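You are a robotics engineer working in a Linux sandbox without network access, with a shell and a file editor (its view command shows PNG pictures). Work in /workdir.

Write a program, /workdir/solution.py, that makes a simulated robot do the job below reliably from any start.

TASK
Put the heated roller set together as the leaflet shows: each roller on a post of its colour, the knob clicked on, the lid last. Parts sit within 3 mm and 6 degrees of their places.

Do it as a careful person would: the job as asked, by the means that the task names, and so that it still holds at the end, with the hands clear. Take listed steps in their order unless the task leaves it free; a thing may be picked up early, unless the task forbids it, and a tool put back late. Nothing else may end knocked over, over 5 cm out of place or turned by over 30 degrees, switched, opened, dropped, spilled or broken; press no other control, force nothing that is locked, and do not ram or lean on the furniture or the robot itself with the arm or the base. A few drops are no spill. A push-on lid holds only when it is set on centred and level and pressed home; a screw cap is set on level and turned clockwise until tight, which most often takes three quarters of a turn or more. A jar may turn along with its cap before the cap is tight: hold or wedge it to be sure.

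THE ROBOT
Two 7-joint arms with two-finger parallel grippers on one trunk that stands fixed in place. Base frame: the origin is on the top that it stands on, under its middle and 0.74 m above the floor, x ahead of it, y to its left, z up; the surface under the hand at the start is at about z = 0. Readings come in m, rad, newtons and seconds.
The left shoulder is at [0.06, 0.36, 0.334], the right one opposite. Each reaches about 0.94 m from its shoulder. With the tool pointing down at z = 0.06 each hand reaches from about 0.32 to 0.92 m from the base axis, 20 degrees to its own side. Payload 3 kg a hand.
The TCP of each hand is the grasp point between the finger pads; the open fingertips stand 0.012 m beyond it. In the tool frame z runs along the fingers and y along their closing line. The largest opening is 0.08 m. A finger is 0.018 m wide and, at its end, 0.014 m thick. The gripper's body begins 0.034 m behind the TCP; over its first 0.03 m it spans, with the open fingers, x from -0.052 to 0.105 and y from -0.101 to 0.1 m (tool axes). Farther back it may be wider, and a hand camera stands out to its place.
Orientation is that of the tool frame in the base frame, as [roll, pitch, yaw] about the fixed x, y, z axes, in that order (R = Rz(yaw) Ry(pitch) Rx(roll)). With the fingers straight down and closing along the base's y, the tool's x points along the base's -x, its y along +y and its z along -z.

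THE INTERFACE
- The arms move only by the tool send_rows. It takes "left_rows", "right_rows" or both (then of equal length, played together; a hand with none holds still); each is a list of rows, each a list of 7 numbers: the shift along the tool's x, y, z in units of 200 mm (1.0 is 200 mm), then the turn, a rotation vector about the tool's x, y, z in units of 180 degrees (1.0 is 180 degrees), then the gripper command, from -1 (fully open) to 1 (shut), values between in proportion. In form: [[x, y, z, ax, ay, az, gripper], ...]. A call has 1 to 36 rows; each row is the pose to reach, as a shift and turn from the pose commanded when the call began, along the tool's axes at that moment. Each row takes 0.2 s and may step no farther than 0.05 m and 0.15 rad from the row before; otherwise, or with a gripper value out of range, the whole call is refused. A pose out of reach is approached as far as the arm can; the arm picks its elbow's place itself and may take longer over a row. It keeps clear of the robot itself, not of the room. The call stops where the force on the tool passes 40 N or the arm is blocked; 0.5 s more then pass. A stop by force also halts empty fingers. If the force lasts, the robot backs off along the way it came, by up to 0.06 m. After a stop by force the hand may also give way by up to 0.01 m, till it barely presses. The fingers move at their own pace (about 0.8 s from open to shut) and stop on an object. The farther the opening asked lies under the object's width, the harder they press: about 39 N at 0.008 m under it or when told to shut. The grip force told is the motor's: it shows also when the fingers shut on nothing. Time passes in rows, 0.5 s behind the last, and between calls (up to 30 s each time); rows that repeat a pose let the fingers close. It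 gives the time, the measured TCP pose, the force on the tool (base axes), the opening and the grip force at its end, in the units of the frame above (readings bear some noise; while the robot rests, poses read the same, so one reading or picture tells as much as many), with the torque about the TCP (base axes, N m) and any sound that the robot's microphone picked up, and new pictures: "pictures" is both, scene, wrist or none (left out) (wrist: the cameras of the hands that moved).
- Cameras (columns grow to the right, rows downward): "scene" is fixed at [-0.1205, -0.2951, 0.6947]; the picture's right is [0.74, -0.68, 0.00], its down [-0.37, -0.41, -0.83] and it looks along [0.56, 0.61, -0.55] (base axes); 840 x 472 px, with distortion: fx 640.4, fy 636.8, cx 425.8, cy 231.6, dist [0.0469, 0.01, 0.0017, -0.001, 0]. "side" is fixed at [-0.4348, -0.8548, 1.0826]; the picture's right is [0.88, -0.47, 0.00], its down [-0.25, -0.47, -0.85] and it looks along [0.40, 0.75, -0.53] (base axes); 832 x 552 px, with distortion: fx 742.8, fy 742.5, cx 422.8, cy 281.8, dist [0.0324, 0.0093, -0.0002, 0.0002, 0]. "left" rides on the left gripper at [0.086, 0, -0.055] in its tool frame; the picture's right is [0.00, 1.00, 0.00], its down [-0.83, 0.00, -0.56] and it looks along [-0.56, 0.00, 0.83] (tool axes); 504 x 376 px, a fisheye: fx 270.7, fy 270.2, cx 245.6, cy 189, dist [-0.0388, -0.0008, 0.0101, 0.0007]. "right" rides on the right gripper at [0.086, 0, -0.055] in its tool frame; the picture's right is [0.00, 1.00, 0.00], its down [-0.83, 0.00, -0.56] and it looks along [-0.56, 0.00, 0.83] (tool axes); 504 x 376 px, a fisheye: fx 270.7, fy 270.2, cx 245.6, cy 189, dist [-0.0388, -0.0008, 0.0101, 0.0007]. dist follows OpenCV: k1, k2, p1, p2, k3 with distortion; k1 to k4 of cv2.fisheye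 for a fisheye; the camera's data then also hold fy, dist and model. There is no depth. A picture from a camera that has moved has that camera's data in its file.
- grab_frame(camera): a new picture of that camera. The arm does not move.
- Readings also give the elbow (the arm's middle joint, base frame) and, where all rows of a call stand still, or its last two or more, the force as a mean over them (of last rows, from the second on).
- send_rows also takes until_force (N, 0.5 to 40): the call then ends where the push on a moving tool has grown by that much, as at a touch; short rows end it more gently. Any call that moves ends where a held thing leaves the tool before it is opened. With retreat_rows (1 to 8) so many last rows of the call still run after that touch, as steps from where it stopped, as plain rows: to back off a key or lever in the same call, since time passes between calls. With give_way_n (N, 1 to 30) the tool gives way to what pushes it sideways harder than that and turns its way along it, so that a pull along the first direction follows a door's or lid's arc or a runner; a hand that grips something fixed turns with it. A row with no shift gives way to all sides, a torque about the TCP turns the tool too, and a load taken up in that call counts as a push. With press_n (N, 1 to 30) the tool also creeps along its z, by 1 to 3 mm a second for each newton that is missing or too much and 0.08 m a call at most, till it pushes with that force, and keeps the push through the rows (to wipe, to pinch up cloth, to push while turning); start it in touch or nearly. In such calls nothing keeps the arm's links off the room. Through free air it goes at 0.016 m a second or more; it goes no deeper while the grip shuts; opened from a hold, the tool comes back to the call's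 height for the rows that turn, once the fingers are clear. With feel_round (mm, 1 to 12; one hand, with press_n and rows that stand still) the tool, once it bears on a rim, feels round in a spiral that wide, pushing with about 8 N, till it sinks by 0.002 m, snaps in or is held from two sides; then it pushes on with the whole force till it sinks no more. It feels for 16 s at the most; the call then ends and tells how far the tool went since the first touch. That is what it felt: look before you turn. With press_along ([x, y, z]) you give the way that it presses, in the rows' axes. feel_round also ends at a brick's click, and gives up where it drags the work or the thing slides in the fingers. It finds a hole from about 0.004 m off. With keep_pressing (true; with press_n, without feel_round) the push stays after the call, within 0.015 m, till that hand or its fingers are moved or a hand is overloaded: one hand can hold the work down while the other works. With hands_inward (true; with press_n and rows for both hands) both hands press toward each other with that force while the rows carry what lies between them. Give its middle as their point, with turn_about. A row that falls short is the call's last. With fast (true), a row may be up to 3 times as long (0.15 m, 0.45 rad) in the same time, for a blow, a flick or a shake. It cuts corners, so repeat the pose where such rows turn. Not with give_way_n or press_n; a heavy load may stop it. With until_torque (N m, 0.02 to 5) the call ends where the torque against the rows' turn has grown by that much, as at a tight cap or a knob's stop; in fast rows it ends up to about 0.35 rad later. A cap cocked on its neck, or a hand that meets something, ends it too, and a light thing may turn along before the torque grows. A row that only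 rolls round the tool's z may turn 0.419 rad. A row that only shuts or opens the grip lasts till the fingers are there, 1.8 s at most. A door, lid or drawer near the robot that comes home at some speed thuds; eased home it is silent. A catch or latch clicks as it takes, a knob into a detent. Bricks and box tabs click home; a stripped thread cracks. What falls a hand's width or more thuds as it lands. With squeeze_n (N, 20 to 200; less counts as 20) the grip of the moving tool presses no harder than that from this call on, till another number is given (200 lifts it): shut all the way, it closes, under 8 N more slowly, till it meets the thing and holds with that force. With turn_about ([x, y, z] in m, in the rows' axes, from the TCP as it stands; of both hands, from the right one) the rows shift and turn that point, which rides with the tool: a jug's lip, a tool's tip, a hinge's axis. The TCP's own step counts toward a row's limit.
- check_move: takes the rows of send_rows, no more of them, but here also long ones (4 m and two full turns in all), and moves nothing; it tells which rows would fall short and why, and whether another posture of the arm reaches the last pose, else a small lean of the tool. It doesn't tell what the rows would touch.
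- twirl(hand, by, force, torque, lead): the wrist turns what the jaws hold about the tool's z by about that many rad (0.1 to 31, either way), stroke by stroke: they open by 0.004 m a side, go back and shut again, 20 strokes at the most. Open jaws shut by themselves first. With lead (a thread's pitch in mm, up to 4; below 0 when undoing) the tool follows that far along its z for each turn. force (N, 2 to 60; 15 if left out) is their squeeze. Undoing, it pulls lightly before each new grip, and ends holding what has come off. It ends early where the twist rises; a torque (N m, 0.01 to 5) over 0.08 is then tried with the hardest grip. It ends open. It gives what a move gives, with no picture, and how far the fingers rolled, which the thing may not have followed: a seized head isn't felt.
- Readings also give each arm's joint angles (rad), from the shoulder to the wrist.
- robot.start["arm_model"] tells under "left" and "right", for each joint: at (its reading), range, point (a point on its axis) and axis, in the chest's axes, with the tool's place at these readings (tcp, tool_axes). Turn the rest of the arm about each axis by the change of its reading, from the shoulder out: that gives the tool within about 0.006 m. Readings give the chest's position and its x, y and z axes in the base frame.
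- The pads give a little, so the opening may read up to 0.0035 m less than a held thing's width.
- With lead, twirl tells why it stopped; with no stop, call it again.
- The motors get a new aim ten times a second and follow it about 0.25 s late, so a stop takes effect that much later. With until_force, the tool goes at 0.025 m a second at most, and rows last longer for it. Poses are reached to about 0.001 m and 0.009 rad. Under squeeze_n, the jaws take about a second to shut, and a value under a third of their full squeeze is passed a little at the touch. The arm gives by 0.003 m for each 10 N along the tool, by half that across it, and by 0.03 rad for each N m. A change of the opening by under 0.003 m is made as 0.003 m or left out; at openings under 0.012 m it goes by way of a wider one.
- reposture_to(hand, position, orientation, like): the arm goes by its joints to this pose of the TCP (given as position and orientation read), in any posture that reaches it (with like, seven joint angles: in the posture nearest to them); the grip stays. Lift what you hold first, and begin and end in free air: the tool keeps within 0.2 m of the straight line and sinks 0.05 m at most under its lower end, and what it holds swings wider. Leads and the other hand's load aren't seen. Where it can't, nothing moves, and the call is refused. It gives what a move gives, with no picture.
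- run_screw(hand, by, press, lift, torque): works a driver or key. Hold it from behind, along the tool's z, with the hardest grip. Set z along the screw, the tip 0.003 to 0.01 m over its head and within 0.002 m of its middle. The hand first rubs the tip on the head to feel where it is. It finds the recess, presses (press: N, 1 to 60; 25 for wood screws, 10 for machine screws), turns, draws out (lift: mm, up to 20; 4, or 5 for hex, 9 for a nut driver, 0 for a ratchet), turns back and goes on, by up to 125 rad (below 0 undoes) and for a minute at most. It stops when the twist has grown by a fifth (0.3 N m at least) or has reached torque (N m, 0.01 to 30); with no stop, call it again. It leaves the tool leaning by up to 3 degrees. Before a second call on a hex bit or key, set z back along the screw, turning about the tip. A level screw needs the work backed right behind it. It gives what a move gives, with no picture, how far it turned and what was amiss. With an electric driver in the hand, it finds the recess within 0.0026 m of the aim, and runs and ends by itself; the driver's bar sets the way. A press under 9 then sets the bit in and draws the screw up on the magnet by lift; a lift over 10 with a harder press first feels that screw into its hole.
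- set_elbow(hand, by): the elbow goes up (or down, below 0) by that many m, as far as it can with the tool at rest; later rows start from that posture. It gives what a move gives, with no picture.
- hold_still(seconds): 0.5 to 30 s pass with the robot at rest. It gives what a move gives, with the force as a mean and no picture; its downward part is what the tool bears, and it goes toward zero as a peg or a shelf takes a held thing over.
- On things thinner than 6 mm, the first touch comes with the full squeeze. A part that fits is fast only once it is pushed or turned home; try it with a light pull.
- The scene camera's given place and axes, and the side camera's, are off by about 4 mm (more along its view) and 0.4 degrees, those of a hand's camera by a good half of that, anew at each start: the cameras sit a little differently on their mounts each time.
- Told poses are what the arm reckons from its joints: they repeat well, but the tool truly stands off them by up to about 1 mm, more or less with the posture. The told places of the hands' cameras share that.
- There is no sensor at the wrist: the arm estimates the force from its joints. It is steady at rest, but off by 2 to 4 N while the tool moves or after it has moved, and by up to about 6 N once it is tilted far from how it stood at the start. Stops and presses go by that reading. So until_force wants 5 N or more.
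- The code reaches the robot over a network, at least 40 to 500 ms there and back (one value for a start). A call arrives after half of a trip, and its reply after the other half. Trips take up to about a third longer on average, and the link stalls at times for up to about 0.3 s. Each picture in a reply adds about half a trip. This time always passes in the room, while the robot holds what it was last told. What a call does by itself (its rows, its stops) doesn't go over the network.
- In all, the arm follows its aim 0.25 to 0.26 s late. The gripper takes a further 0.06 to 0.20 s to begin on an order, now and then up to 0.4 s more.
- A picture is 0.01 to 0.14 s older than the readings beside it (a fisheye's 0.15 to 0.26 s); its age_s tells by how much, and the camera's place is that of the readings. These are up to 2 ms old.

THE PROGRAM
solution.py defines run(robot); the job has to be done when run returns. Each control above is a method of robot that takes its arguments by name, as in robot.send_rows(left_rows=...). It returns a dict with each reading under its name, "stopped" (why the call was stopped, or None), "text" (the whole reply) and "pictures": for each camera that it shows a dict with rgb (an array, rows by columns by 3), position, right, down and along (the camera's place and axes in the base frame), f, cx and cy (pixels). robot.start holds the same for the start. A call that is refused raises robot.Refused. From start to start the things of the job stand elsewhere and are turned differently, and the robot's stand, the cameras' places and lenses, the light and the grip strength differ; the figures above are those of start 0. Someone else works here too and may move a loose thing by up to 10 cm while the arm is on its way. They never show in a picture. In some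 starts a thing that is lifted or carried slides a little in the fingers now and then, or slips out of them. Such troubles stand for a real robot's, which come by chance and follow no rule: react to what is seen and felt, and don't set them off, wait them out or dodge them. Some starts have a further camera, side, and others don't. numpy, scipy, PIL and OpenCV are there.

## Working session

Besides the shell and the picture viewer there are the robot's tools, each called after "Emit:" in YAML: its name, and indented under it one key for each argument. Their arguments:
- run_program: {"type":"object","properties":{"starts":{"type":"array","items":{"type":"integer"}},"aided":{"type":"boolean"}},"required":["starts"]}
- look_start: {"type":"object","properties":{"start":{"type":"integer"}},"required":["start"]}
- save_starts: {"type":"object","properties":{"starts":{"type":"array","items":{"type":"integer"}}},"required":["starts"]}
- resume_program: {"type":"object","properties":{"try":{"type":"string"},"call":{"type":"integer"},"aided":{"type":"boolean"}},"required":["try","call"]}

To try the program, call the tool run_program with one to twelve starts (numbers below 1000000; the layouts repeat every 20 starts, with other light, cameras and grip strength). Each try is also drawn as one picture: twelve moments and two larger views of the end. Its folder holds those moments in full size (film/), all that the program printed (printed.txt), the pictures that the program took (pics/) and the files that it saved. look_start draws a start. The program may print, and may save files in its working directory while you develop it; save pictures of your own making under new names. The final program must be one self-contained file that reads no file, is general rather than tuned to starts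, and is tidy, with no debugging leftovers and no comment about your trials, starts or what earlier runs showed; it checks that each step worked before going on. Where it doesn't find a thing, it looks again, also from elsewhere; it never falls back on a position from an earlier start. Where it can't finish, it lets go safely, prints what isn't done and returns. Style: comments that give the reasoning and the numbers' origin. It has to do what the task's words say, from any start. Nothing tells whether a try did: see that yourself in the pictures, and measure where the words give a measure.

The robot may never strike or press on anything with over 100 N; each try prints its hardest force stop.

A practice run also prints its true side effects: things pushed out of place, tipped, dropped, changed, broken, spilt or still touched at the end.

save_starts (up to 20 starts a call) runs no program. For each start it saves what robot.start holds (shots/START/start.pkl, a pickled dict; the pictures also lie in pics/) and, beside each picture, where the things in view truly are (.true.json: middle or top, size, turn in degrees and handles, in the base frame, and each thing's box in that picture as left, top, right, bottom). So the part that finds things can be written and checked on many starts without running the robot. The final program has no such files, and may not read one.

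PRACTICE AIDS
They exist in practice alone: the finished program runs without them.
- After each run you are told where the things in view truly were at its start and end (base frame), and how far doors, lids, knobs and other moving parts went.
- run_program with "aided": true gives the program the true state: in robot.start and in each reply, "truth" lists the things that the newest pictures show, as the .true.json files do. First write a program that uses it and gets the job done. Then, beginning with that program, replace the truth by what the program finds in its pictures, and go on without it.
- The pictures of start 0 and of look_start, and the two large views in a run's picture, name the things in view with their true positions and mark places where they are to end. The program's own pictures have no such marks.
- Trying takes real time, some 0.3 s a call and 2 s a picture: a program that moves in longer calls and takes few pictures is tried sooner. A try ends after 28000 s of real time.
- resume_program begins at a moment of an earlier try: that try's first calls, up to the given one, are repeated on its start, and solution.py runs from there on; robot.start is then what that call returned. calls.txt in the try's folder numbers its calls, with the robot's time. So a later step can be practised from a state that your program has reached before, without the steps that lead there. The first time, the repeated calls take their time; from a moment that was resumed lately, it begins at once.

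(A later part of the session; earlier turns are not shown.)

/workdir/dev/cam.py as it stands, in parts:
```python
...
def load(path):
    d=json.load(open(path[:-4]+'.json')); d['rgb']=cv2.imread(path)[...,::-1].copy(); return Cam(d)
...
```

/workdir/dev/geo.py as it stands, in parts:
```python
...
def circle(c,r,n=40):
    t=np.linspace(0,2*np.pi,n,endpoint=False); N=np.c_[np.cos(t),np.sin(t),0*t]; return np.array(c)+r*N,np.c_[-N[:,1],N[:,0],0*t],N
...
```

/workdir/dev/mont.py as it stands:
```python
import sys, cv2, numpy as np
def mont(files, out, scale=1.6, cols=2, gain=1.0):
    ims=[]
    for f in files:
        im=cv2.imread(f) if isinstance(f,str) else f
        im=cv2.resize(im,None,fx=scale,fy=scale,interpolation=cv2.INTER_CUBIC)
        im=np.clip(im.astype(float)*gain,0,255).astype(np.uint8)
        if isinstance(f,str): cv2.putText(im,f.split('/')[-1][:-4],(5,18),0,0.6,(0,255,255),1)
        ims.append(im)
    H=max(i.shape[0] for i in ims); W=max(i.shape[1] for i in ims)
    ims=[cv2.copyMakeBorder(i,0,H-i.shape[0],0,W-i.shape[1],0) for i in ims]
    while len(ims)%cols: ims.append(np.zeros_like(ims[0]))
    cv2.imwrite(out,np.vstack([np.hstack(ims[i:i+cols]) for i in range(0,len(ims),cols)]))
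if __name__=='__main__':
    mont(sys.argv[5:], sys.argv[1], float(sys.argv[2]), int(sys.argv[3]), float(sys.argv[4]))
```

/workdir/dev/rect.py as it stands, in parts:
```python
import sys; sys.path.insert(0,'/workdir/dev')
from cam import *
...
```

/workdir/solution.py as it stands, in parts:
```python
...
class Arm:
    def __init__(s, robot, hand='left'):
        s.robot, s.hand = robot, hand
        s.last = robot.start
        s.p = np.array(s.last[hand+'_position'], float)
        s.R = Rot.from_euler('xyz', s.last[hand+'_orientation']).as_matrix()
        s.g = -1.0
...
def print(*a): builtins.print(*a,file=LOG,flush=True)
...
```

View /workdir/tmp/m1.png

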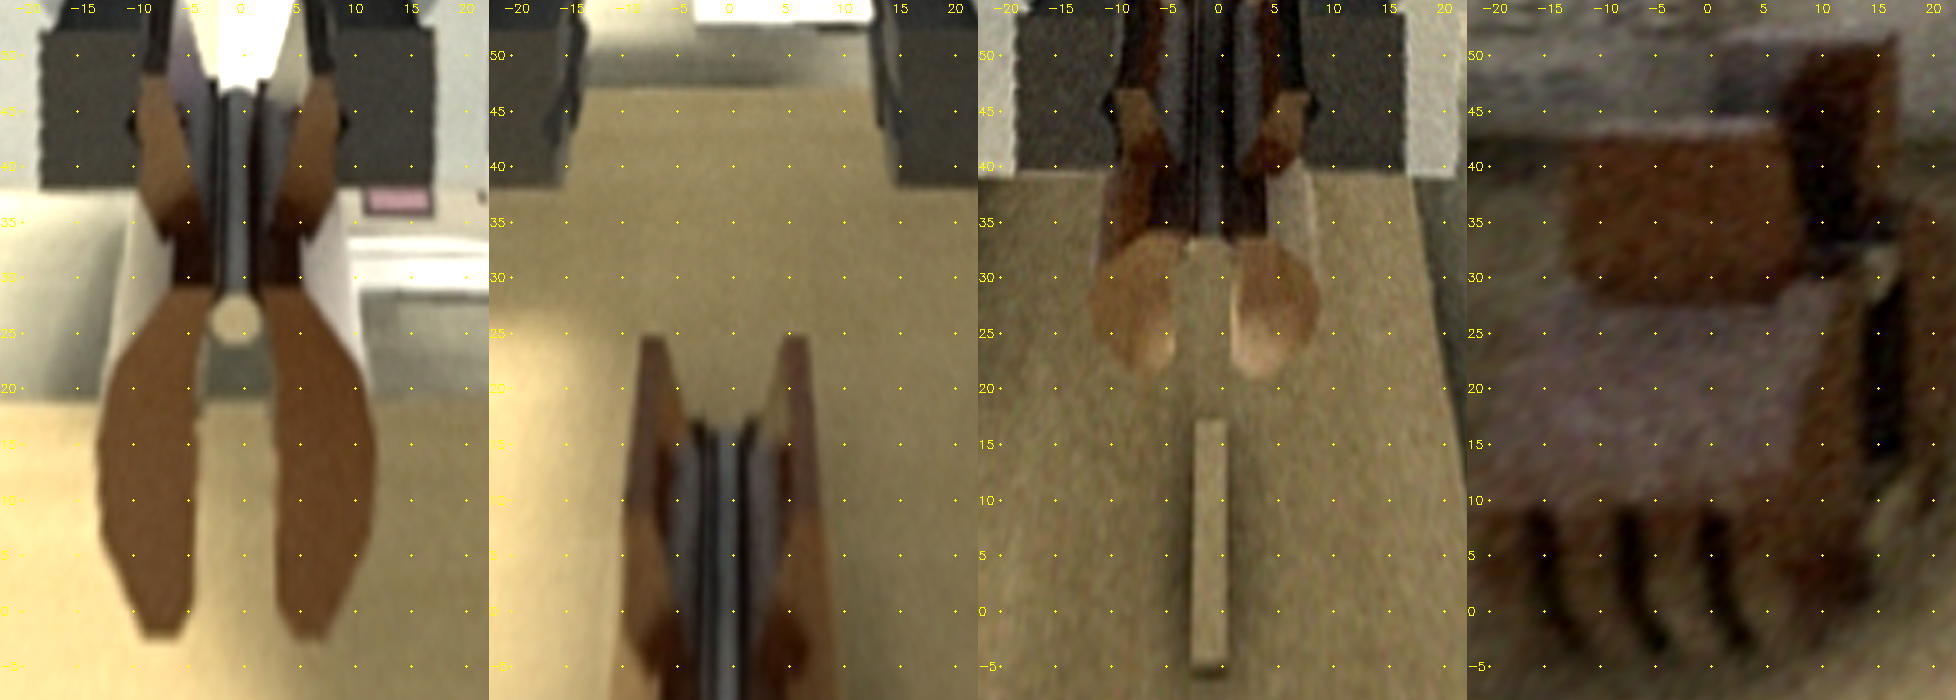

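```bash
cd /workdir; cat > src/a_geometry.py <<'EOF'
import itertools

import cv2
import numpy as np
from scipy.spatial import ConvexHull
from scipy.spatial.transform import Rotation

MM = 1e-3
DEG = np.pi / 180
UP = np.array([0.0, 0.0, 1.0])


# ------------------------------------------------------------------ poses and solids

def pose(position=(0, 0, 0), axes=np.eye(3)):
    T = np.eye(4)
    T[:3, :3], T[:3, 3] = axes, position
    return T


def turn(x=0.0, y=0.0, z=0.0):
    """The matrix of a rotation vector."""
    return cv2.Rodrigues(np.array([x, y, z], float))[0]


def twist(v):
    """The pose of a shift v[:3] with a rotation vector v[3:]."""
    return pose(v[:3], turn(*v[3:]))


def twist_of(T):
    return np.r_[T[:3, 3], Rotation.from_matrix(T[:3, :3]).as_rotvec()]


def inverse(T):
    return pose(-T[:3, :3].T @ T[:3, 3], T[:3, :3].T)


def moved(T, points):
    return points @ T[:3, :3].T + T[:3, 3]


def shifted(T, x=0.0, y=0.0, z=0.0):
    return pose(T[:3, 3] + (x, y, z), T[:3, :3])


def length(v):
    return np.linalg.norm(v, axis=-1)


def unit(v):
    return v / np.maximum(length(v), 1e-12)[..., None]


class Solid:
    """A convex piece given by its corners in mm. If it has a look, its outline is
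    followed in the pictures."""

    def __init__(self, corners, look=None):
        self.corners = np.array(corners, float) * MM
        self.look = look
        self.centre = (self.corners.min(0) + self.corners.max(0)) / 2
        self.radius = length(self.corners - self.centre).max()
        self.planes = np.unique(ConvexHull(self.corners).equations.round(6), axis=0)

    def heights(self, T, points):
        """How far points lie outside each face, with the solid's frame at T."""
        return moved(inverse(T), points) @ self.planes[:, :3].T + self.planes[:, 3]

    def entry(self, T, eye, points, margin):
        """Where the rays from eye (0) through points (1) enter it; inf if they miss."""
        start = self.heights(T, eye) - margin
        fall = start - (self.heights(T, points) - margin)
        with np.errstate(divide="ignore", invalid="ignore"):
            cut = start / fall
        enter = np.where(fall > 0, cut, 0).max(-1)
        leave = np.where(fall < 0, cut, np.inf).min(-1)
        return np.where(enter < leave, enter, np.inf)


def box(x, y, z):
    return list(itertools.product(x, y, z))


def lathe(*rings, x=0.0, y=0.0):
    """Corners of a round piece with an upright axis, from (radius, z) pairs."""
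    angles = np.arange(32) * np.pi / 16
    return [(x + r * np.cos(a), y + r * np.sin(a), z) for r, z in rings for a in angles]


def prism(half_length, profile, side=1):
    """Corners of a (y, z) profile drawn out along x."""
    return [(x, side * y, z) for x in (-half_length, half_length) for y, z in profile]
EOF
cat > src/c_vision.py <<'EOF'


# ------------------------------------------------------------------ seeing

def ramp(value, start, end):
    return np.clip((value - start) / (end - start), 0, 1)


# Each look turns a pixel into a number that drops by about 1 at the thing's outline.
# L is log brightness, a = log(red/green), b = log(blue/green), so shade and exposure
# leave a and b alone. The ramps lie between the measured colours of the thing and of
# what surrounds it, with room for a colour cast of 0.1. Brown, grey and white are too
# near their surroundings for that and go by contrast alone.
LOOKS = {
    "purple": lambda L, a, b: ramp(a + b, .2, .6) * ramp(b, .1, .35),
    "teal": lambda L, a, b: ramp(a, -.12, -.5),
    "orange": lambda L, a, b: ramp(a, .2, .42) * ramp(a - b, .5, .9),
    "pink": lambda L, a, b: ramp(a + b, -.05, .2) * ramp(b, .35, .2) * ramp(a, .55, .4),
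    "red": lambda L, a, b: ramp(a, .2, .7),
    "brown": lambda L, a, b: 2.5 * np.clip(a, -.05, .45) - .7 * L,
    "grey": lambda L, a, b: -2 * np.clip(a - b, .05, .5) - .9 * L,
    "white": lambda L, a, b: -2 * np.clip(a - b, .1, .5) + 1.2 * L,
}


class View:
    """A picture of the hand's fisheye, with the hand as it stood."""

    def __init__(self, picture, tool, width):
        axes = np.array([picture[name] for name in ("right", "down", "along")]).T
        self.told = pose(picture["position"], Rotation.from_matrix(axes).as_matrix())
        self.T = self.told
        self.focal = np.array([picture["f"], picture["fy"]])
        self.middle = np.array([picture["cx"], picture["cy"]])
        self.dist = picture["dist"]
        self.tool = tool
        self.fingers = [(solid, tool) for solid in finger_solids(width)]
        self.rgb = cv2.GaussianBlur(np.float32(picture["rgb"]), (0, 0), 0.6)
        self.maps = {}

    @property
    def eye(self):
        return self.T[:3, 3]

    def map(self, look):
        if look not in self.maps:
            r, g, b = np.log(self.rgb + 6).transpose(2, 0, 1)    # 6 tames the grain in the dark
            self.maps[look] = LOOKS[look]((r + g + b) / 3, r - g, b - g)
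        return self.maps[look]

    def project(self, points):
        q = moved(inverse(self.T), points)
        angle = np.arctan2(length(q[..., :2]), q[..., 2])
        radius = angle * np.polyval([*self.dist[::-1], 1], angle ** 2)
        return unit(q[..., :2]) * radius[..., None] * self.focal + self.middle

    def shows(self, points):
        """Inside the picture, the lens's circle (56 deg) and the gripper's edge (66 deg)."""
        rays, pixels = unit(points - self.eye), self.project(points)
        inside = (pixels > 5) & (pixels < np.array(self.rgb.shape[1::-1]) - 6)
        return (inside.all(-1) & (rays @ self.T[:3, 2] > np.cos(56 * DEG))
                & (rays @ self.tool[:3, 2] > np.cos(66 * DEG)))

    def hidden(self, points, pieces, look=None):
        """Points that lie behind one of the pieces, or before one of the given look."""
        hidden = np.zeros(len(points), bool)
        rays = unit(points - self.eye)
        centres = np.array([moved(T, solid.centre) for solid, T in pieces]) - self.eye
        radii = np.array([solid.radius for solid, _ in pieces]) + 2 * MM
        near = (centres @ rays.T).max(1) ** 2 > length(centres) ** 2 - radii ** 2
        for solid, T in itertools.compress(pieces, near):
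            entry = solid.entry(T, self.eye, points, solid.margin)
            hidden |= entry < (np.inf if look and solid.look == look else 0.98)
        return hidden

    def outline(self, solid, T):
        """Points about 3 pixels apart along a solid's outline, and the outward normals."""
        corners = moved(T, solid.corners)
        q = moved(inverse(self.T), corners)
        if q[:, 2].min() < 0.01:
            return np.zeros((0, 3)), np.zeros((0, 3))
        order = cv2.convexHull(np.float32(q[:, :2] / q[:, 2:]), returnPoints=False).ravel()
        loop = corners[np.r_[order, order[0]]]
        run = np.r_[0, np.cumsum(length(np.diff(unit(loop - self.eye), axis=0)))]
        at = np.linspace(0, run[-1], int(run[-1] * self.focal[0] / 3) + 4, endpoint=False)
        points = np.stack([np.interp(at, run, loop[:, k]) for k in range(3)], 1)
        sides = np.diff(loop, axis=0)[np.searchsorted(run, at, "right") - 1]
        return points, unit(np.cross(sides, points - self.eye))

    def edges(self, thing, others, reach):
        """Look for the thing's edges within reach pixels of its visible outline.
        Gives the outline's points, the pixels that a metre's shift of each is worth,
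        and how many pixels farther out the edge lies (nan where there is none)."""
        pieces = self.fingers + [piece for other in [thing, *others] for piece in other.pieces]
        found = [np.zeros((0, 7))]
        for solid, T in thing.pieces:
            if not solid.look:
                continue
            points, normals = self.outline(solid, T)
            keep = self.shows(points)
            if keep.any():
                rest = [piece for piece in pieces if piece[0] is not solid or piece[1] is not T]
                keep[keep] = ~self.hidden(points[keep], rest, solid.look)
            if keep.any():
                points, normals = points[keep], normals[keep]
                pixel = (length(points - self.eye) / self.focal[0])[:, None]
                offsets = self.search(points, normals * pixel, solid.look, reach)
                found.append(np.c_[points, normals / pixel, offsets])
        found = np.vstack(found)
        return found[:, :3], found[:, 3:6], found[:, 6]

    def search(self, points, steps, look, reach):
        offsets = np.arange(-reach - 3, reach + 3.1, 0.5)
        start = self.project(points)
        grid = np.float32(start[:, None] + offsets[:, None] * (self.project(points + steps) - start)[:, None])
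        values = cv2.remap(self.map(look), grid, None, cv2.INTER_LINEAR, borderMode=cv2.BORDER_REPLICATE)
        k = np.arange(6, len(offsets) - 6)
        drop = sum(values[:, k - j] - values[:, k + j] for j in (2, 3, 4)) / 3
        best = np.argmax(drop * np.exp(-(offsets[k] / (1.5 * reach)) ** 2), 1)
        rows = np.arange(len(points))
        # Blur mixes the plain colours linearly, so the edge is where the mix is half and half.
        colours = cv2.remap(self.rgb, grid, None, cv2.INTER_LINEAR)[rows[:, None], k[best, None] + np.arange(-5, 6)]
        outer = colours[:, -2:].mean(1, keepdims=True)
        span = colours[:, :2].mean(1, keepdims=True) - outer
        share = np.clip(((colours - outer) * span).sum(-1) / ((span ** 2).sum(-1) + 1e-6), -0.1, 1.1)
        return np.where(drop[rows, best] > 0.25, offsets[k[best]] - 2.75 + share.sum(1) / 2, np.nan)


def lever(T, points, gains):
    """Pixels gained per twist of the frame T."""
    return np.c_[gains @ T[:3, :3], np.cross(points - T[:3, 3], gains) @ T[:3, :3]]


def fit(thing, views, others, frame, spread, reaches=(7, 4, 3, 2), mount=None):
    """Move the thing until its outline lies on the edges in the views. It is expected
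    within spread (3 shifts, 3 turns) of where it is, in the given frame. With mount, the
    spread of the camera's place on the hand, that place is fitted along.
    Gives the share of the outline that lies on edges, and its length in points."""
    start, cameras = inverse(frame) @ thing.T, [view.T for view in views]
    weight = np.diag(np.r_[spread, np.full(6, 1e-9) if mount is None else mount] ** -2.0)
    state = np.zeros(12)
    for reach in reaches:
        rows, offsets = [], []
        for view in views:
            points, gains, found = view.edges(thing, others, reach)
            rows.append(np.c_[lever(frame @ twist(state[:6]), points, gains), -lever(view.T, points, gains)])
            offsets.append(found)
        rows, offsets = np.vstack(rows), np.concatenate(offsets)
        seen, good = len(offsets), np.isfinite(offsets)
        rows, offsets, step = rows[good], offsets[good], np.zeros(12)
        for _ in range(5):
            # Stray edges fade out (Cauchy); neighbours err alike, so each counts as 1.5 pixels off.
            trust = rows.T / (1 + ((offsets - rows @ step) / (0.35 * reach)) ** 2) / 1.5 ** 2
            step = np.linalg.solve(trust @ rows + weight, trust @ offsets - weight @ state)
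        state += step
        thing.T = frame @ twist(state[:6]) @ start
        for view, camera in zip(views, cameras):
            view.T = camera @ twist(state[6:])
    return np.sum(np.abs(offsets - rows @ step) < 1.3) / max(seen, 1), seen
EOF
cat > src/b_model.py <<'EOF'


# ------------------------------------------------------------------ the set

class Kind:
    def __init__(self, name, solids):
        self.name, self.solids = name, solids


class Thing:
    def __init__(self, kind, T):
        self.kind, self.T = kind, T

    @property
    def pieces(self):
        return [(solid, self.T) for solid in self.kind.solids]


def finger_solids(width):
    w = width / 2 / MM
    return [Solid(prism(9, profile, side)) for side in (-1, 1) for profile in (
        [(w, 12), (w + 14, 12), (w + 14, -9), (w, -9)],
        [(w + 5, -8), (w + 14, -8), (w + 25, -24), (w + 25, -45), (w + 5, -45)])]


def roller(colour, radius):
    return Kind(colour, [Solid(lathe((radius, 0), (radius, 62)), colour)])


CLAW = [(4.3, 0), (8, 0), (11.8, 9), (12.5, 16), (11, 23), (6, 30), (2.8, 30), (3.6, 22), (3.6, 4)]
WING = [(2.5, 29), (6.5, 29), (9.3, 38), (9.3, 46), (6.5, 46)]
KINDS = dict(purple=roller("purple", 17.8), teal=roller("teal", 14.8), orange=roller("orange", 11.9),
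  clip=Kind("clip", [Solid(prism(half, profile, side), "brown") for side in (-1, 1) for half, profile in ((13, CLAW), (8.5, WING))]),
  knob=Kind("knob", [Solid(lathe((12.75, 0), (12.75, 16)), "grey")]),
  tin=Kind("tin", [Solid(box((-12, 12), (-26, 26), (0, 26)), "pink")]),
  lid=Kind("lid", [Solid(box((-33, 33), (-8, 8), (72, 88)), "white")]))
POSTS = {"orange": (-16, 12, 5), "teal": (22, 15, 6.5), "purple": (65, 18, 8)}
ROWS = (93, 46, -1, -48)
BASE = Kind("base", [Solid(box((-99, 99), (-128, 128), (-40, -1)))]
  + [Solid(lathe((r, -0.1), (r, 0), x=x, y=y), c) for c, (x, r, p) in POSTS.items() for y in ROWS]
  + [Solid(lathe((p, 0), (p, 44), (p / 2, 50), x=x, y=y)) for c, (x, r, p) in POSTS.items() for y in ROWS]
  + [Solid(lathe((3.5, 0), (3, 2), x=-72), "red"), Solid(box((-36, 86), (-98.3, -92.3), (0, 19.5)), "white")])
Solid.margin = 0.001
EOF
cat > dev/off.py <<'EOF'
# offline harness: loads the sources into this namespace
import json, glob, os, time, sys
SRC=''.join(open(f).read() for f in sorted(glob.glob('/workdir/src/*.py')))
exec(compile(SRC,'solution.py','exec'))
np.set_printoptions(precision=2,suppress=True,linewidth=160)
CAMT=pose([.086,0,-.055],Rotation.from_matrix(np.array([[0,1,0],[-.8274,0,-.5617],[-.5617,0,.8274]]).T).as_matrix())
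def loadview(run,n,width=.08,mount=None):
    f='/workdir/runs/%s/pics/%03d_left.png'%(run,n)
    d=json.load(open(f[:-4]+'.json')); d['rgb']=cv2.imread(f)[...,::-1].copy()
    v=View(d,np.eye(4),width); v=View(d,v.told@inverse(CAMT),width); v.raw=d['rgb']
    if mount is not None: v.T=v.told@mount
    return v
def picnums(run): return [int(os.path.basename(f)[:3]) for f in sorted(glob.glob('/workdir/runs/%s/pics/*_left.png'%run))]
def overlay(v,things,others=(),s=3,gain=1.4,crop=None,reach=3,size=None):
    raw=getattr(v,'raw',v.rgb)
    im=np.clip(cv2.resize(raw[...,::-1].astype(np.float32),None,fx=s,fy=s,interpolation=cv2.INTER_CUBIC)*gain,0,255).astype(np.uint8)
    for t in things:
        P,G,o=v.edges(t,[x for x in list(things)+list(others) if x is not t],reach)
        for u,e in zip((v.project(P)+.5)*s-.5,o):
            cv2.circle(im,(int(round(u[0])),int(round(u[1]))),1,(0,255,0) if abs(e)<1.3 else (0,0,255) if np.isnan(e) else (0,255,255),-1)
    if crop is not None:
        u=((v.project(np.array(crop))+.5)*s).astype(int); h=size or 60*s
        im=cv2.copyMakeBorder(im,h,h,h,h,0); u=np.clip(u,0,[im.shape[1]-2*h,im.shape[0]-2*h]); im=im[u[1]:u[1]+2*h,u[0]:u[0]+2*h]
    return im
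sys.path.insert(0,'/workdir/dev')
from mont import mont
def Tz(x,y,z,yaw=0): return pose((x,y,z),turn(z=yaw*DEG))
def truth_layout():
    L=[]
    for c,ps in dict(purple=[(.441,.32),(.441,.182),(.297,.251),(.225,.182)],teal=[(.369,.251),(.441,.251),(.297,.182),(.225,.32)],orange=[(.369,.32),(.369,.182),(.297,.32),(.225,.251)]).items():
        L+=[Thing(KINDS[c],Tz(*p,.012)) for p in ps]
    L+=[Thing(KINDS['clip'],Tz(.24,y,.012,90)) for y in (.41,.47,.53,.59)]
    L+=[Thing(KINDS['knob'],Tz(.22,.765,.012)),Thing(KINDS['tin'],Tz(.22,.68,.012)),Thing(KINDS['lid'],Tz(.385,.727,.012))]
    return L
def calib(run):
    V=[loadview(run,n) for n in picnums(run)[1:9]]
    b=Thing(BASE,Tz(.4,.495,.052)); L=truth_layout()
    r=fit(b,V,L,b.T,[.01,.01,.002,.002,.002,.05],(7,5,4,3,2,2),mount=[.003]*3+[.005]*3)
    return V,b,L,inverse(V[0].told)@V[0].T,r
EOF
python3 - <<'EOF'
exec(open('/workdir/dev/off.py').read())
for run in ('013_start28','013_start29','013_start30'):
    t=time.time(); V,b,L,M,r=calib(run); print(run,r,twist_of(b.T)*1000,twist_of(M)*1000,time.time()-t)
    for th in L:
        T0=th.T; t=time.time(); r=fit(th,V,[b]+[x for x in L if x is not th],pose(T0[:3,3]),[.01,.01,.003,1e-4,1e-4,.3 if th.kind.name in('clip','tin','lid') else 1e-4])
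        print('  ',th.kind.name,'%.2f %d'%r,twist_of(inverse(pose(T0[:3,3]))@th.T@pose(axes=T0[:3,:3].T))[[0,1,2,5]]*[1000,1000,1000,57.3],'%.2f'%(time.time()-t))
mont([overlay(V[k],L+[b],s=2) for k in (0,1,2,5)],'/workdir/tmp/m1.png',1,2)
EOF
```

```text
013_start28 (np.float64(0.9384347826086956), 2875) [400.38 493.57  52.01  -1.83  -0.77  -1.55] [-0.86 -2.88 -2.15 -3.52  0.22  3.47] 0.7562482357025146
   purple 0.96 315 [ 0.2  -1.33  0.04 -0.  ] 0.03
   purple 0.94 166 [ 0.19 -1.34 -0.58  0.  ] 0.02
   purple 0.98 188 [ 0.26 -1.14 -0.19  0.  ] 0.02
   purple 0.98 115 [ 0.28 -0.85 -1.4   0.  ] 0.02
   teal 0.96 203 [ 0.   -1.13 -0.14 -0.  ] 0.03
   teal 1.00 223 [ 0.14 -1.27  0.18  0.  ] 0.03
   teal 0.98 131 [-0.02 -1.13 -0.93 -0.  ] 0.02
   teal 0.99 186 [ 0.42 -1.24 -0.66 -0.  ] 0.02
   orange 0.94 269 [ 0.41 -1.51 -0.15  0.  ] 0.03
   orange 0.93 115 [ 0.08 -1.   -1.13  0.  ] 0.02
   orange 1.00 201 [ 0.46 -1.63 -1.25  0.  ] 0.03
   orange 0.95 97 [ 0.58 -1.11 -0.21 -0.  ] 0.02
   clip 0.71 221 [ 0.62 -1.76 -2.21 -2.6 ] 0.09
   clip 0.66 230 [ 0.51 -1.46 -1.38  0.62] 0.08
   clip 0.67 231 [ 0.8  -1.2  -2.02  1.18] 0.08
   clip 0.69 208 [ 0.57 -1.16 -1.77 -0.53] 0.07
   knob 1.00 50 [ 1.36 -2.    0.03  0.  ] 0.02
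   tin 0.78 163 [ 0.43 -1.19 -0.55  2.86] 0.03
   lid 0.66 175 [ 0.05 -1.98  2.61  0.05] 0.02
013_start29 (np.float64(0.9248331577098701), 2847) [400.79 494.63  52.55  -1.51  -0.96  -0.89] [-1.96  0.79 -0.98 -2.63  0.04 -1.96] 0.71474289894104
   purple 0.97 318 [ 0.98 -0.54  0.2  -0.  ] 0.03
   purple 0.95 169 [ 1.07 -0.41  0.08  0.  ] 0.02
   purple 0.96 188 [ 1.06 -0.47  0.14 -0.  ] 0.02
   purple 0.96 113 [ 0.83 -0.47 -1.51  0.  ] 0.02
   teal 0.96 205 [ 0.88 -0.42  0.36 -0.  ] 0.02
   teal 0.99 225 [ 0.92 -0.47  0.58  0.  ] 0.03
   teal 0.96 133 [ 0.87 -0.37 -0.78 -0.  ] 0.02
   teal 0.98 178 [ 0.78 -0.33 -0.4  -0.  ] 0.02
   orange 0.99 272 [ 1.04 -0.58  0.12 -0.  ] 0.03
   orange 0.95 117 [ 1.03 -0.31 -0.45  0.  ] 0.02
   orange 1.00 198 [ 0.98 -0.38 -0.91  0.  ] 0.03
   orange 1.00 92 [ 1.24 -0.41 -0.35  0.  ] 0.02
   clip 0.66 208 [ 0.88 -0.7  -1.07 -0.37] 0.08
   clip 0.61 218 [ 1.25 -0.68 -0.11  3.47] 0.07
   clip 0.60 224 [ 1.26  0.11 -2.09 -0.96] 0.08
   clip 0.67 206 [ 0.55  0.03 -0.66  1.66] 0.07
   knob 1.00 50 [ 1.03 -0.46  0.23  0.  ] 0.02
   tin 0.69 153 [0.73 0.26 0.01 2.41] 0.03
   lid 0.56 169 [ 0.35 -1.18  3.8   0.97] 0.02
013_start30 (np.float64(0.9326990838618746), 2838) [400.59 493.    52.9   -1.07  -1.43  -2.83] [ 0.44  2.22 -1.25  1.89  3.68 -3.03] 0.6454322338104248
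   purple 0.92 313 [ 0.4  -2.41  0.34  0.  ] 0.03
   purple 0.93 165 [ 0.2  -2.79 -0.61 -0.  ] 0.02
   purple 0.94 191 [-0.19 -2.42 -0.6  -0.  ] 0.02
   purple 0.96 114 [-0.74 -2.46 -2.28  0.  ] 0.02
   teal 0.91 202 [-0.11 -2.42 -0.16 -0.  ] 0.02
   teal 0.96 223 [ 0.16 -2.5   0.53  0.  ] 0.03
   teal 0.87 131 [-0.87 -2.7  -1.84  0.  ] 0.02
   teal 0.96 175 [-0.06 -1.87 -0.88  0.  ] 0.02
   orange 0.95 268 [ 0.39 -2.39  0.04 -0.  ] 0.03
   orange 0.96 116 [-0.25 -2.79 -0.5   0.  ] 0.02
   orange 0.99 194 [ 0.21 -2.22 -1.2   0.  ] 0.03
   orange 0.96 91 [ 0.27 -2.12 -0.94 -0.  ] 0.02
   clip 0.70 213 [ 0.57 -1.86 -0.99  1.24] 0.08
   clip 0.61 229 [ 0.81 -1.95 -0.97  2.48] 0.08
   clip 0.61 228 [ 0.88 -1.53 -1.32  0.28] 0.08
   clip 0.71 207 [ 0.34 -1.19 -1.12  2.39] 0.07
   knob 1.00 50 [ 1.72 -1.63  0.3   0.  ] 0.02
   tin 0.82 162 [ 1.26 -1.64  0.53  1.09] 0.03
   lid 0.66 177 [ 0.27 -2.21  3.95 -0.8 ] 0.02
```

View /workdir/tmp/m1.png

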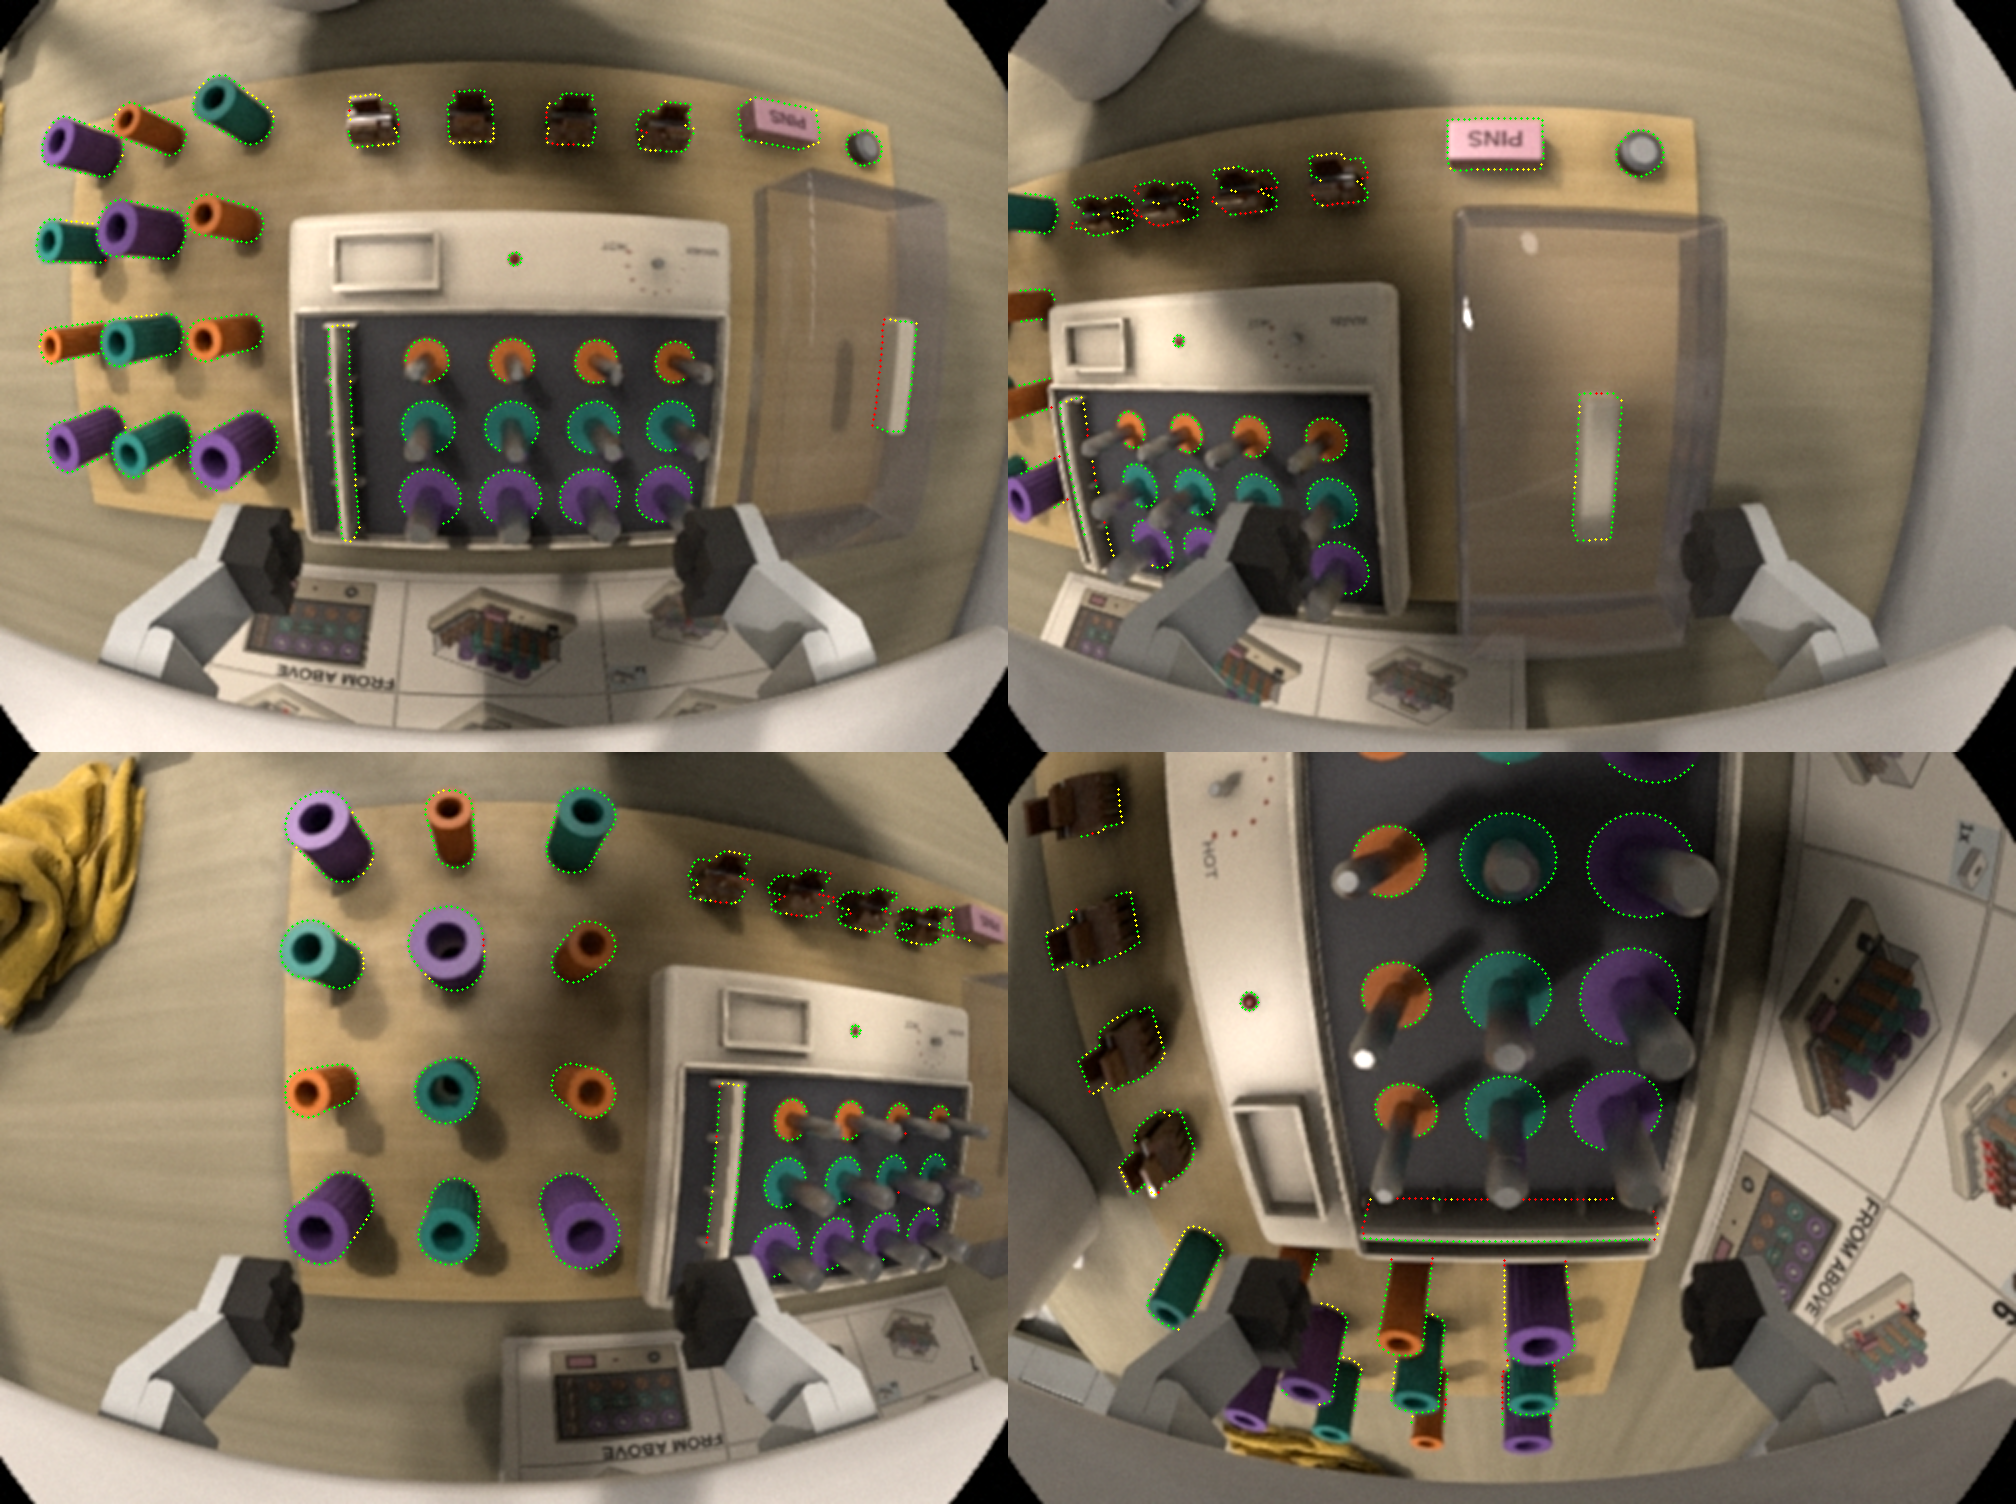

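```bash
cd /workdir; python3 - <<'EOF'
exec(open('/workdir/dev/off.py').read())
ims=[]
for run in ('013_start28','013_start29'):
    V,b,L,M,r=calib(run); N=picnums(run); print(N)
    W=[loadview(run,n,.04,M) for n in N[9:]]
    for n,w in zip(N[9:],W): print(n,w.tool[:3,3]*1000,end='; ')
    lid=L[-1]
    K=[w for w in W if abs(w.tool[0,3]-.385)<.003 and abs(w.tool[1,3]-.727)<.003 and w.tool[2,3]<.21]
    for w in K[:5]:
        ims.append(overlay(w,[],s=4,crop=lid.T[:3,3]+[0,0,.08],size=260,gain=1.2))
mont(ims,'/workdir/tmp/m1.png',.75,5)
EOF
```

```text
[0, 2, 4, 5, 7, 8, 9, 11, 13, 16, 20, 24, 32, 34, 37, 41, 51, 55, 59, 63, 65, 67, 68, 70, 72, 74, 76, 124, 126, 131, 134, 138, 142]
16 [220.53 763.55  70.72]; 20 [219.93 763.67 139.91]; 24 [328.33 574.05  85.74]; 32 [327.84 573.37  70.47]; 34 [328.39 574.63 110.31]; 37 [222.17 680.1   80.6 ]; 41 [222.19 680.11 170.34]; 51 [450.28  50.36  69.63]; 55 [450.45  50.34 149.1 ]; 59 [329.07 424.34  99.43]; 63 [328.99 424.03 133.05]; 65 [383.74 727.34 198.91]; 67 [383.67 727.02 169.16]; 68 [384.42 726.57 169.82]; 70 [384.62 726.76 139.38]; 72 [384.34 726.86 101.31]; 74 [384.21 727.25 219.35]; 76 [423.54 494.69 209.68]; 124 [424.21 495.16 141.68]; 126 [424.21 494.92 190.68]; 131 [400.6  449.11 220.08]; 134 [420.74 459.38 200.35]; 138 [360.47 498.72 170.33]; 142 [420.53 618.27 178.37]; [0, 2, 4, 5, 6, 8, 9, 11, 13, 16, 20, 23, 32, 34, 36, 40, 50, 54, 58, 62, 64, 66, 67, 69, 71, 73, 75, 123, 125, 130, 134, 137, 140]
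16 [220.82 765.29  69.48]; 20 [221.01 764.68 139.35]; 23 [329.58 574.89  84.56]; 32 [328.59 574.65  70.39]; 34 [329.43 575.27 110.  ]; 36 [221.85 680.48  79.48]; 40 [220.93 680.39 169.64]; 50 [450.27  48.81  69.85]; 54 [449.78  49.18 150.05]; 58 [328.5  423.15  98.98]; 62 [328.23 423.27 138.41]; 64 [385.44 726.07 200.07]; 66 [385.59 726.54 170.49]; 67 [385.96 726.04 170.37]; 69 [386.11 726.34 140.62]; 71 [386.45 726.25 102.47]; 73 [386.01 725.67 220.01]; 75 [424.95 493.18 209.88]; 123 [424.73 493.52 143.03]; 125 [424.93 493.13 193.08]; 130 [400.72 449.3  219.12]; 134 [420.53 459.93 200.08]; 137 [361.34 499.75 169.59]; 140 [420.66 619.61 179.71]; 
```

View /workdir/tmp/m1.png

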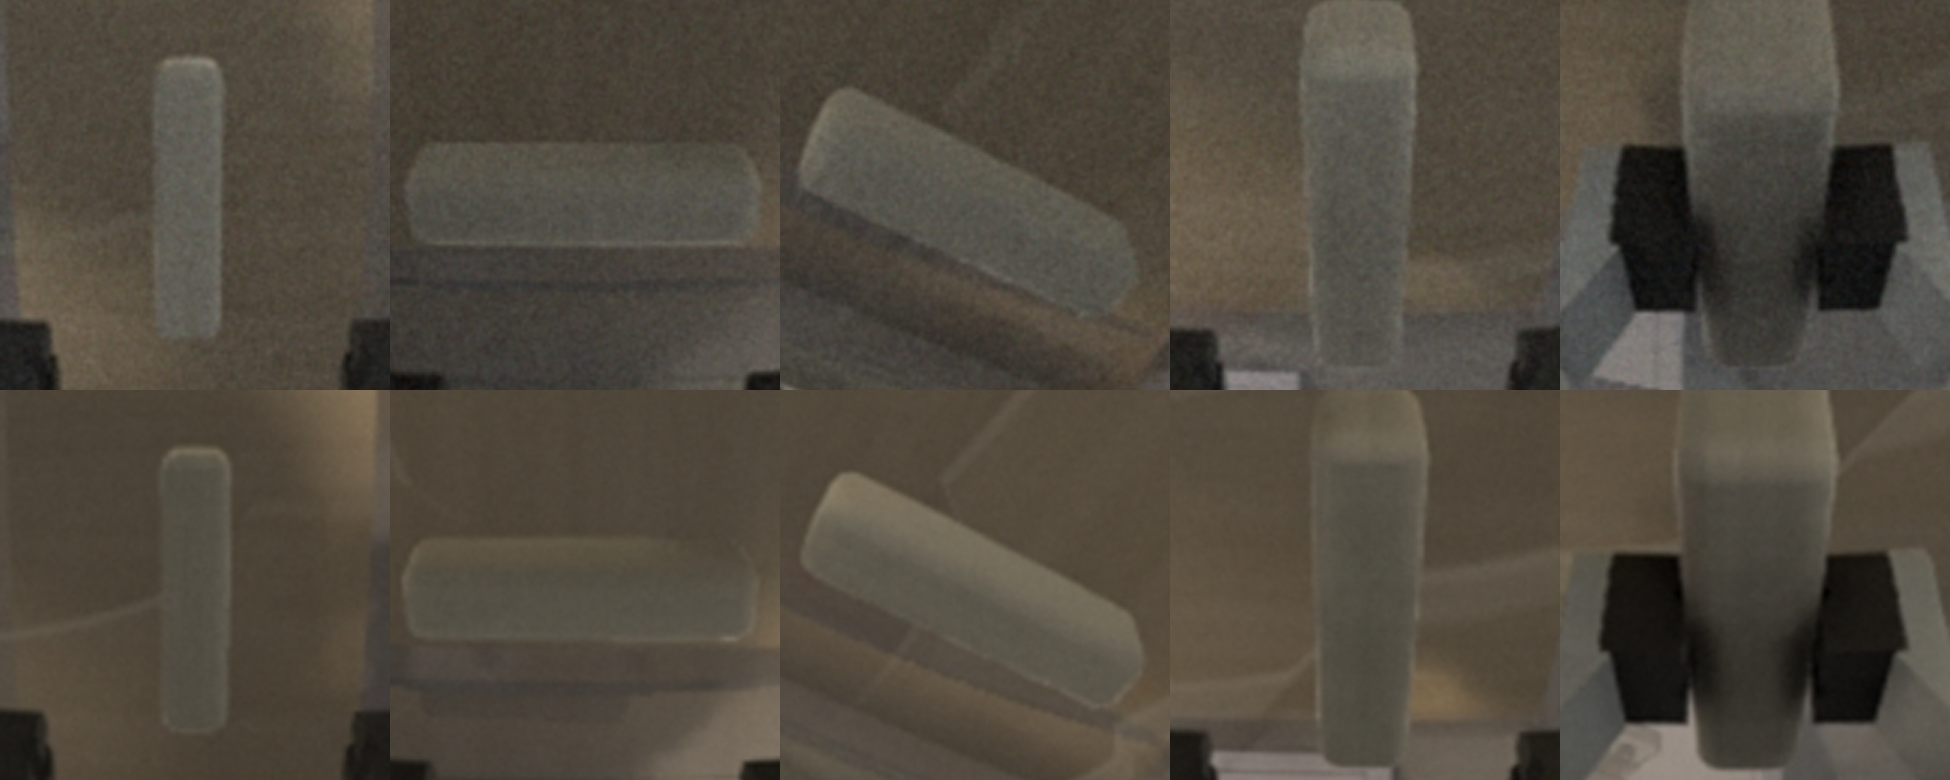

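```bash
cd /workdir; cat >> src/a_geometry.py <<'EOF'


def rounded(x, y, z, radius):
    """Corners of a box with rounded edges."""
    ways = unit(np.array([w for w in box(*[(-1, 0, 1)] * 3) if any(w)]))
    inner = box(*[(low + radius, high - radius) for low, high in (x, y, z)])
    return [corner + radius * way for corner in inner for way in ways]
EOF
cat > dev/shape.py <<'EOF'
exec(open('/workdir/dev/off.py').read())
def optimise(make,p,sets,spread,steps=(1,.5,.25),fixed=()):
    """sets: list of (T, views, others)"""
    p=dict(p)
    def score(p,keep=False):
        K=make(p); tot=[];
        for s in sets:
            t=Thing(K,s[0].copy()); fit(t,s[1],s[2],pose(t.T[:3,3]),spread,(3,2))
            if keep: s[0]=t.T
            tot+=[v.edges(t,s[2],3)[2] for v in s[1]]
        o=np.concatenate(tot); return np.mean(np.nan_to_num(np.exp(-o**2/2/.8**2)))
    for s in sets:
        t=Thing(make(p),s[0]); fit(t,s[1],s[2],pose(t.T[:3,3]),spread); s[0]=t.T
    best=score(p,True)
    for st in steps:
        for it in range(4):
            ch=False
            for k in p:
                if k in fixed: continue
                for sg in (1,-1):
                    q=dict(p); q[k]+=sg*st
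                    try: sc=score(q)
                    except Exception as e: continue
                    if sc>best+1e-3: p=q; best=score(p,True); ch=True; break
            if not ch: break
        print(st,round(best,3),p,flush=True)
    return p
C={run:calib(run) for run in ('013_start28','013_start29','013_start30')}
def near(run,xy,w,zmax=.21,zmin=0,tol=.004):
    V,b,L,M,r=C[run]; W=[loadview(run,n,w,M) for n in picnums(run)[9:]]
    return [v for v in W if length(v.tool[:2,3]-xy)<tol and zmin<v.tool[2,3]<zmax]
EOF
python3 - <<'EOF'
exec(open('/workdir/dev/shape.py').read())
sets=[[C[r][2][-1].T,C[r][0][:2]+near(r,(.385,.727),.04,zmin=.12),[]] for r in C]
p=optimise(lambda p:Kind('lid',[Solid(rounded((-p['l'],p['l']),(-p['w'],p['w']),(p['z0'],p['z1']),p['r']),'white')]),dict(l=33,w=8,z0=76,z1=91,r=3),sets,[.003,.003,1e-4,1e-4,1e-4,.03])
print([twist_of(s[0])*1000 for s in sets])
sets=[[C[r][2][-2].T,C[r][0][:2]+near(r,(.22,.68),.064,.09)+near(r,(.22,.765),.03),[]] for r in C]
p=optimise(lambda p:Kind('tin',[Solid(rounded((-p['w'],p['w']),(-p['l'],p['l']),(0,p['z1']),p['r']),'pink')]),dict(l=26,w=12,z1=26,r=1.5),sets,[.003,.003,1e-4,1e-4,1e-4,.03])
print([twist_of(s[0])*1000 for s in sets])
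sets=[[C[r][2][-3].T,C[r][0][:2]+near(r,(.22,.68),.064,.09)+near(r,(.22,.765),.038,.09),[]] for r in C]
p=optimise(lambda p:Kind('knob',[Solid(lathe((p['r0'],0),(p['r1'],p['z1']),(p['r2'],p['z2'])),'grey')]),dict(r0=12.75,r1=12.75,z1=14,r2=10,z2=16),sets,[.003,.003,1e-4,1e-4,1e-4,.03])
print([twist_of(s[0])*1000 for s in sets])
for i,c in ((0,'purple'),(4,'teal'),(8,'orange')):
    sets=[[C[r][2][i+k].T,C[r][0],[C[r][1]]+[t for j,t in enumerate(C[r][2]) if j!=i+k]] for r in C for k in (0,2)]
    p=optimise(lambda p:Kind(c,[Solid(lathe((p['r'],0),(p['r'],p['h'])),c)]),dict(r=dict(purple=18,teal=15,orange=12)[c],h=62),sets,[.003,.003,1e-4,1e-4,1e-4,1e-4],(.4,.2))
EOF
```

```text
1 0.657 {'l': 35, 'w': 8, 'z0': 72, 'z1': 92, 'r': 3}
0.5 0.665 {'l': 35, 'w': 8, 'z0': 72.5, 'z1': 92.5, 'r': 3}
0.25 0.672 {'l': 34.75, 'w': 8, 'z0': 72.5, 'z1': 92.5, 'r': 3}
[array([385.6 , 725.61,  11.58,   0.  ,   0.  ,  -4.44]), array([386.02, 726.83,  11.85,   0.01,   0.01,  -7.81]), array([386.29, 725.11,  12.3 ,   0.01,  -0.01,  -2.15])]
1 0.765 {'l': 26, 'w': 12, 'z1': 26, 'r': 1.5}
0.5 0.787 {'l': 26, 'w': 11.5, 'z1': 26, 'r': 1.5}
0.25 0.801 {'l': 26, 'w': 11.75, 'z1': 26.25, 'r': 1.75}
[array([220.42, 678.84,  11.8 ,   0.  ,   0.  ,   0.84]), array([220.98, 680.07,  12.24,  -0.  ,  -0.  ,   5.11]), array([221.09, 678.92,  12.07,   0.  ,   0.  ,  -2.3 ])]
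1 0.598 {'r0': 12.75, 'r1': 12.75, 'z1': 15, 'r2': 12, 'z2': 14}
0.5 0.598 {'r0': 12.75, 'r1': 12.75, 'z1': 15, 'r2': 12, 'z2': 14}
0.25 0.599 {'r0': 12.75, 'r1': 12.75, 'z1': 14.75, 'r2': 12, 'z2': 14}
[array([220.66, 763.65,  11.82,   0.  ,  -0.  ,  -8.16]), array([220.85, 764.84,  12.  ,  -0.  ,   0.  ,  -0.33]), array([221.41, 763.95,  11.94,  -0.  ,  -0.  ,  -1.97])]
0.4 0.823 {'r': 17.200000000000003, 'h': 62.4}
0.2 0.833 {'r': 17.000000000000004, 'h': 62.4}
0.4 0.827 {'r': 14.2, 'h': 62.4}
0.2 0.832 {'r': 14.0, 'h': 62.6}
0.4 0.808 {'r': 11.6, 'h': 62.4}
0.2 0.81 {'r': 11.4, 'h': 62.6}
```

```bash
cd /workdir; python3 - <<'EOF'
exec(open('/workdir/dev/shape.py').read())
ims=[]
for r in C:
    V,b,L,M,_=C[r]
    k=L[-3]; vs=V[:2]+near(r,(.22,.68),.064,.09)+near(r,(.22,.765),.038,.09)
    print(fit(k,vs,[],pose(k.T[:3,3]),[.003,.003,1e-4,1e-4,1e-4,.03]))
    for v in vs[1:]: ims.append(overlay(v,[k],s=6,crop=k.T[:3,3]+[0,0,.008],size=240,gain=1.5))
    for v in near(r,(.22,.765),.025,.15,.1)+near(r,(.328,.575),.025,.09,.08):
        k=Thing(KINDS['knob'],pose(v.tool[:3,3]-[0,0,.0185])); print(fit(k,[v],[],v.tool,[.002,.001,.003,.01,.03,.01]))
        ims.append(overlay(v,[k],s=5,crop=k.T[:3,3]+[0,0,.008],size=240,gain=1.5))
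mont(ims,'/workdir/tmp/m1.png',.8,5)
EOF
```

```text
(np.float64(0.543859649122807), 171)
(np.float64(0.5833333333333334), 48)
(np.float64(0.4489795918367347), 49)
(np.float64(0.5523255813953488), 172)
(np.float64(0.8125), 48)
(np.float64(0.2708333333333333), 48)
(np.float64(0.5730994152046783), 171)
(np.float64(0.7021276595744681), 47)
(np.float64(0.3541666666666667), 48)
```

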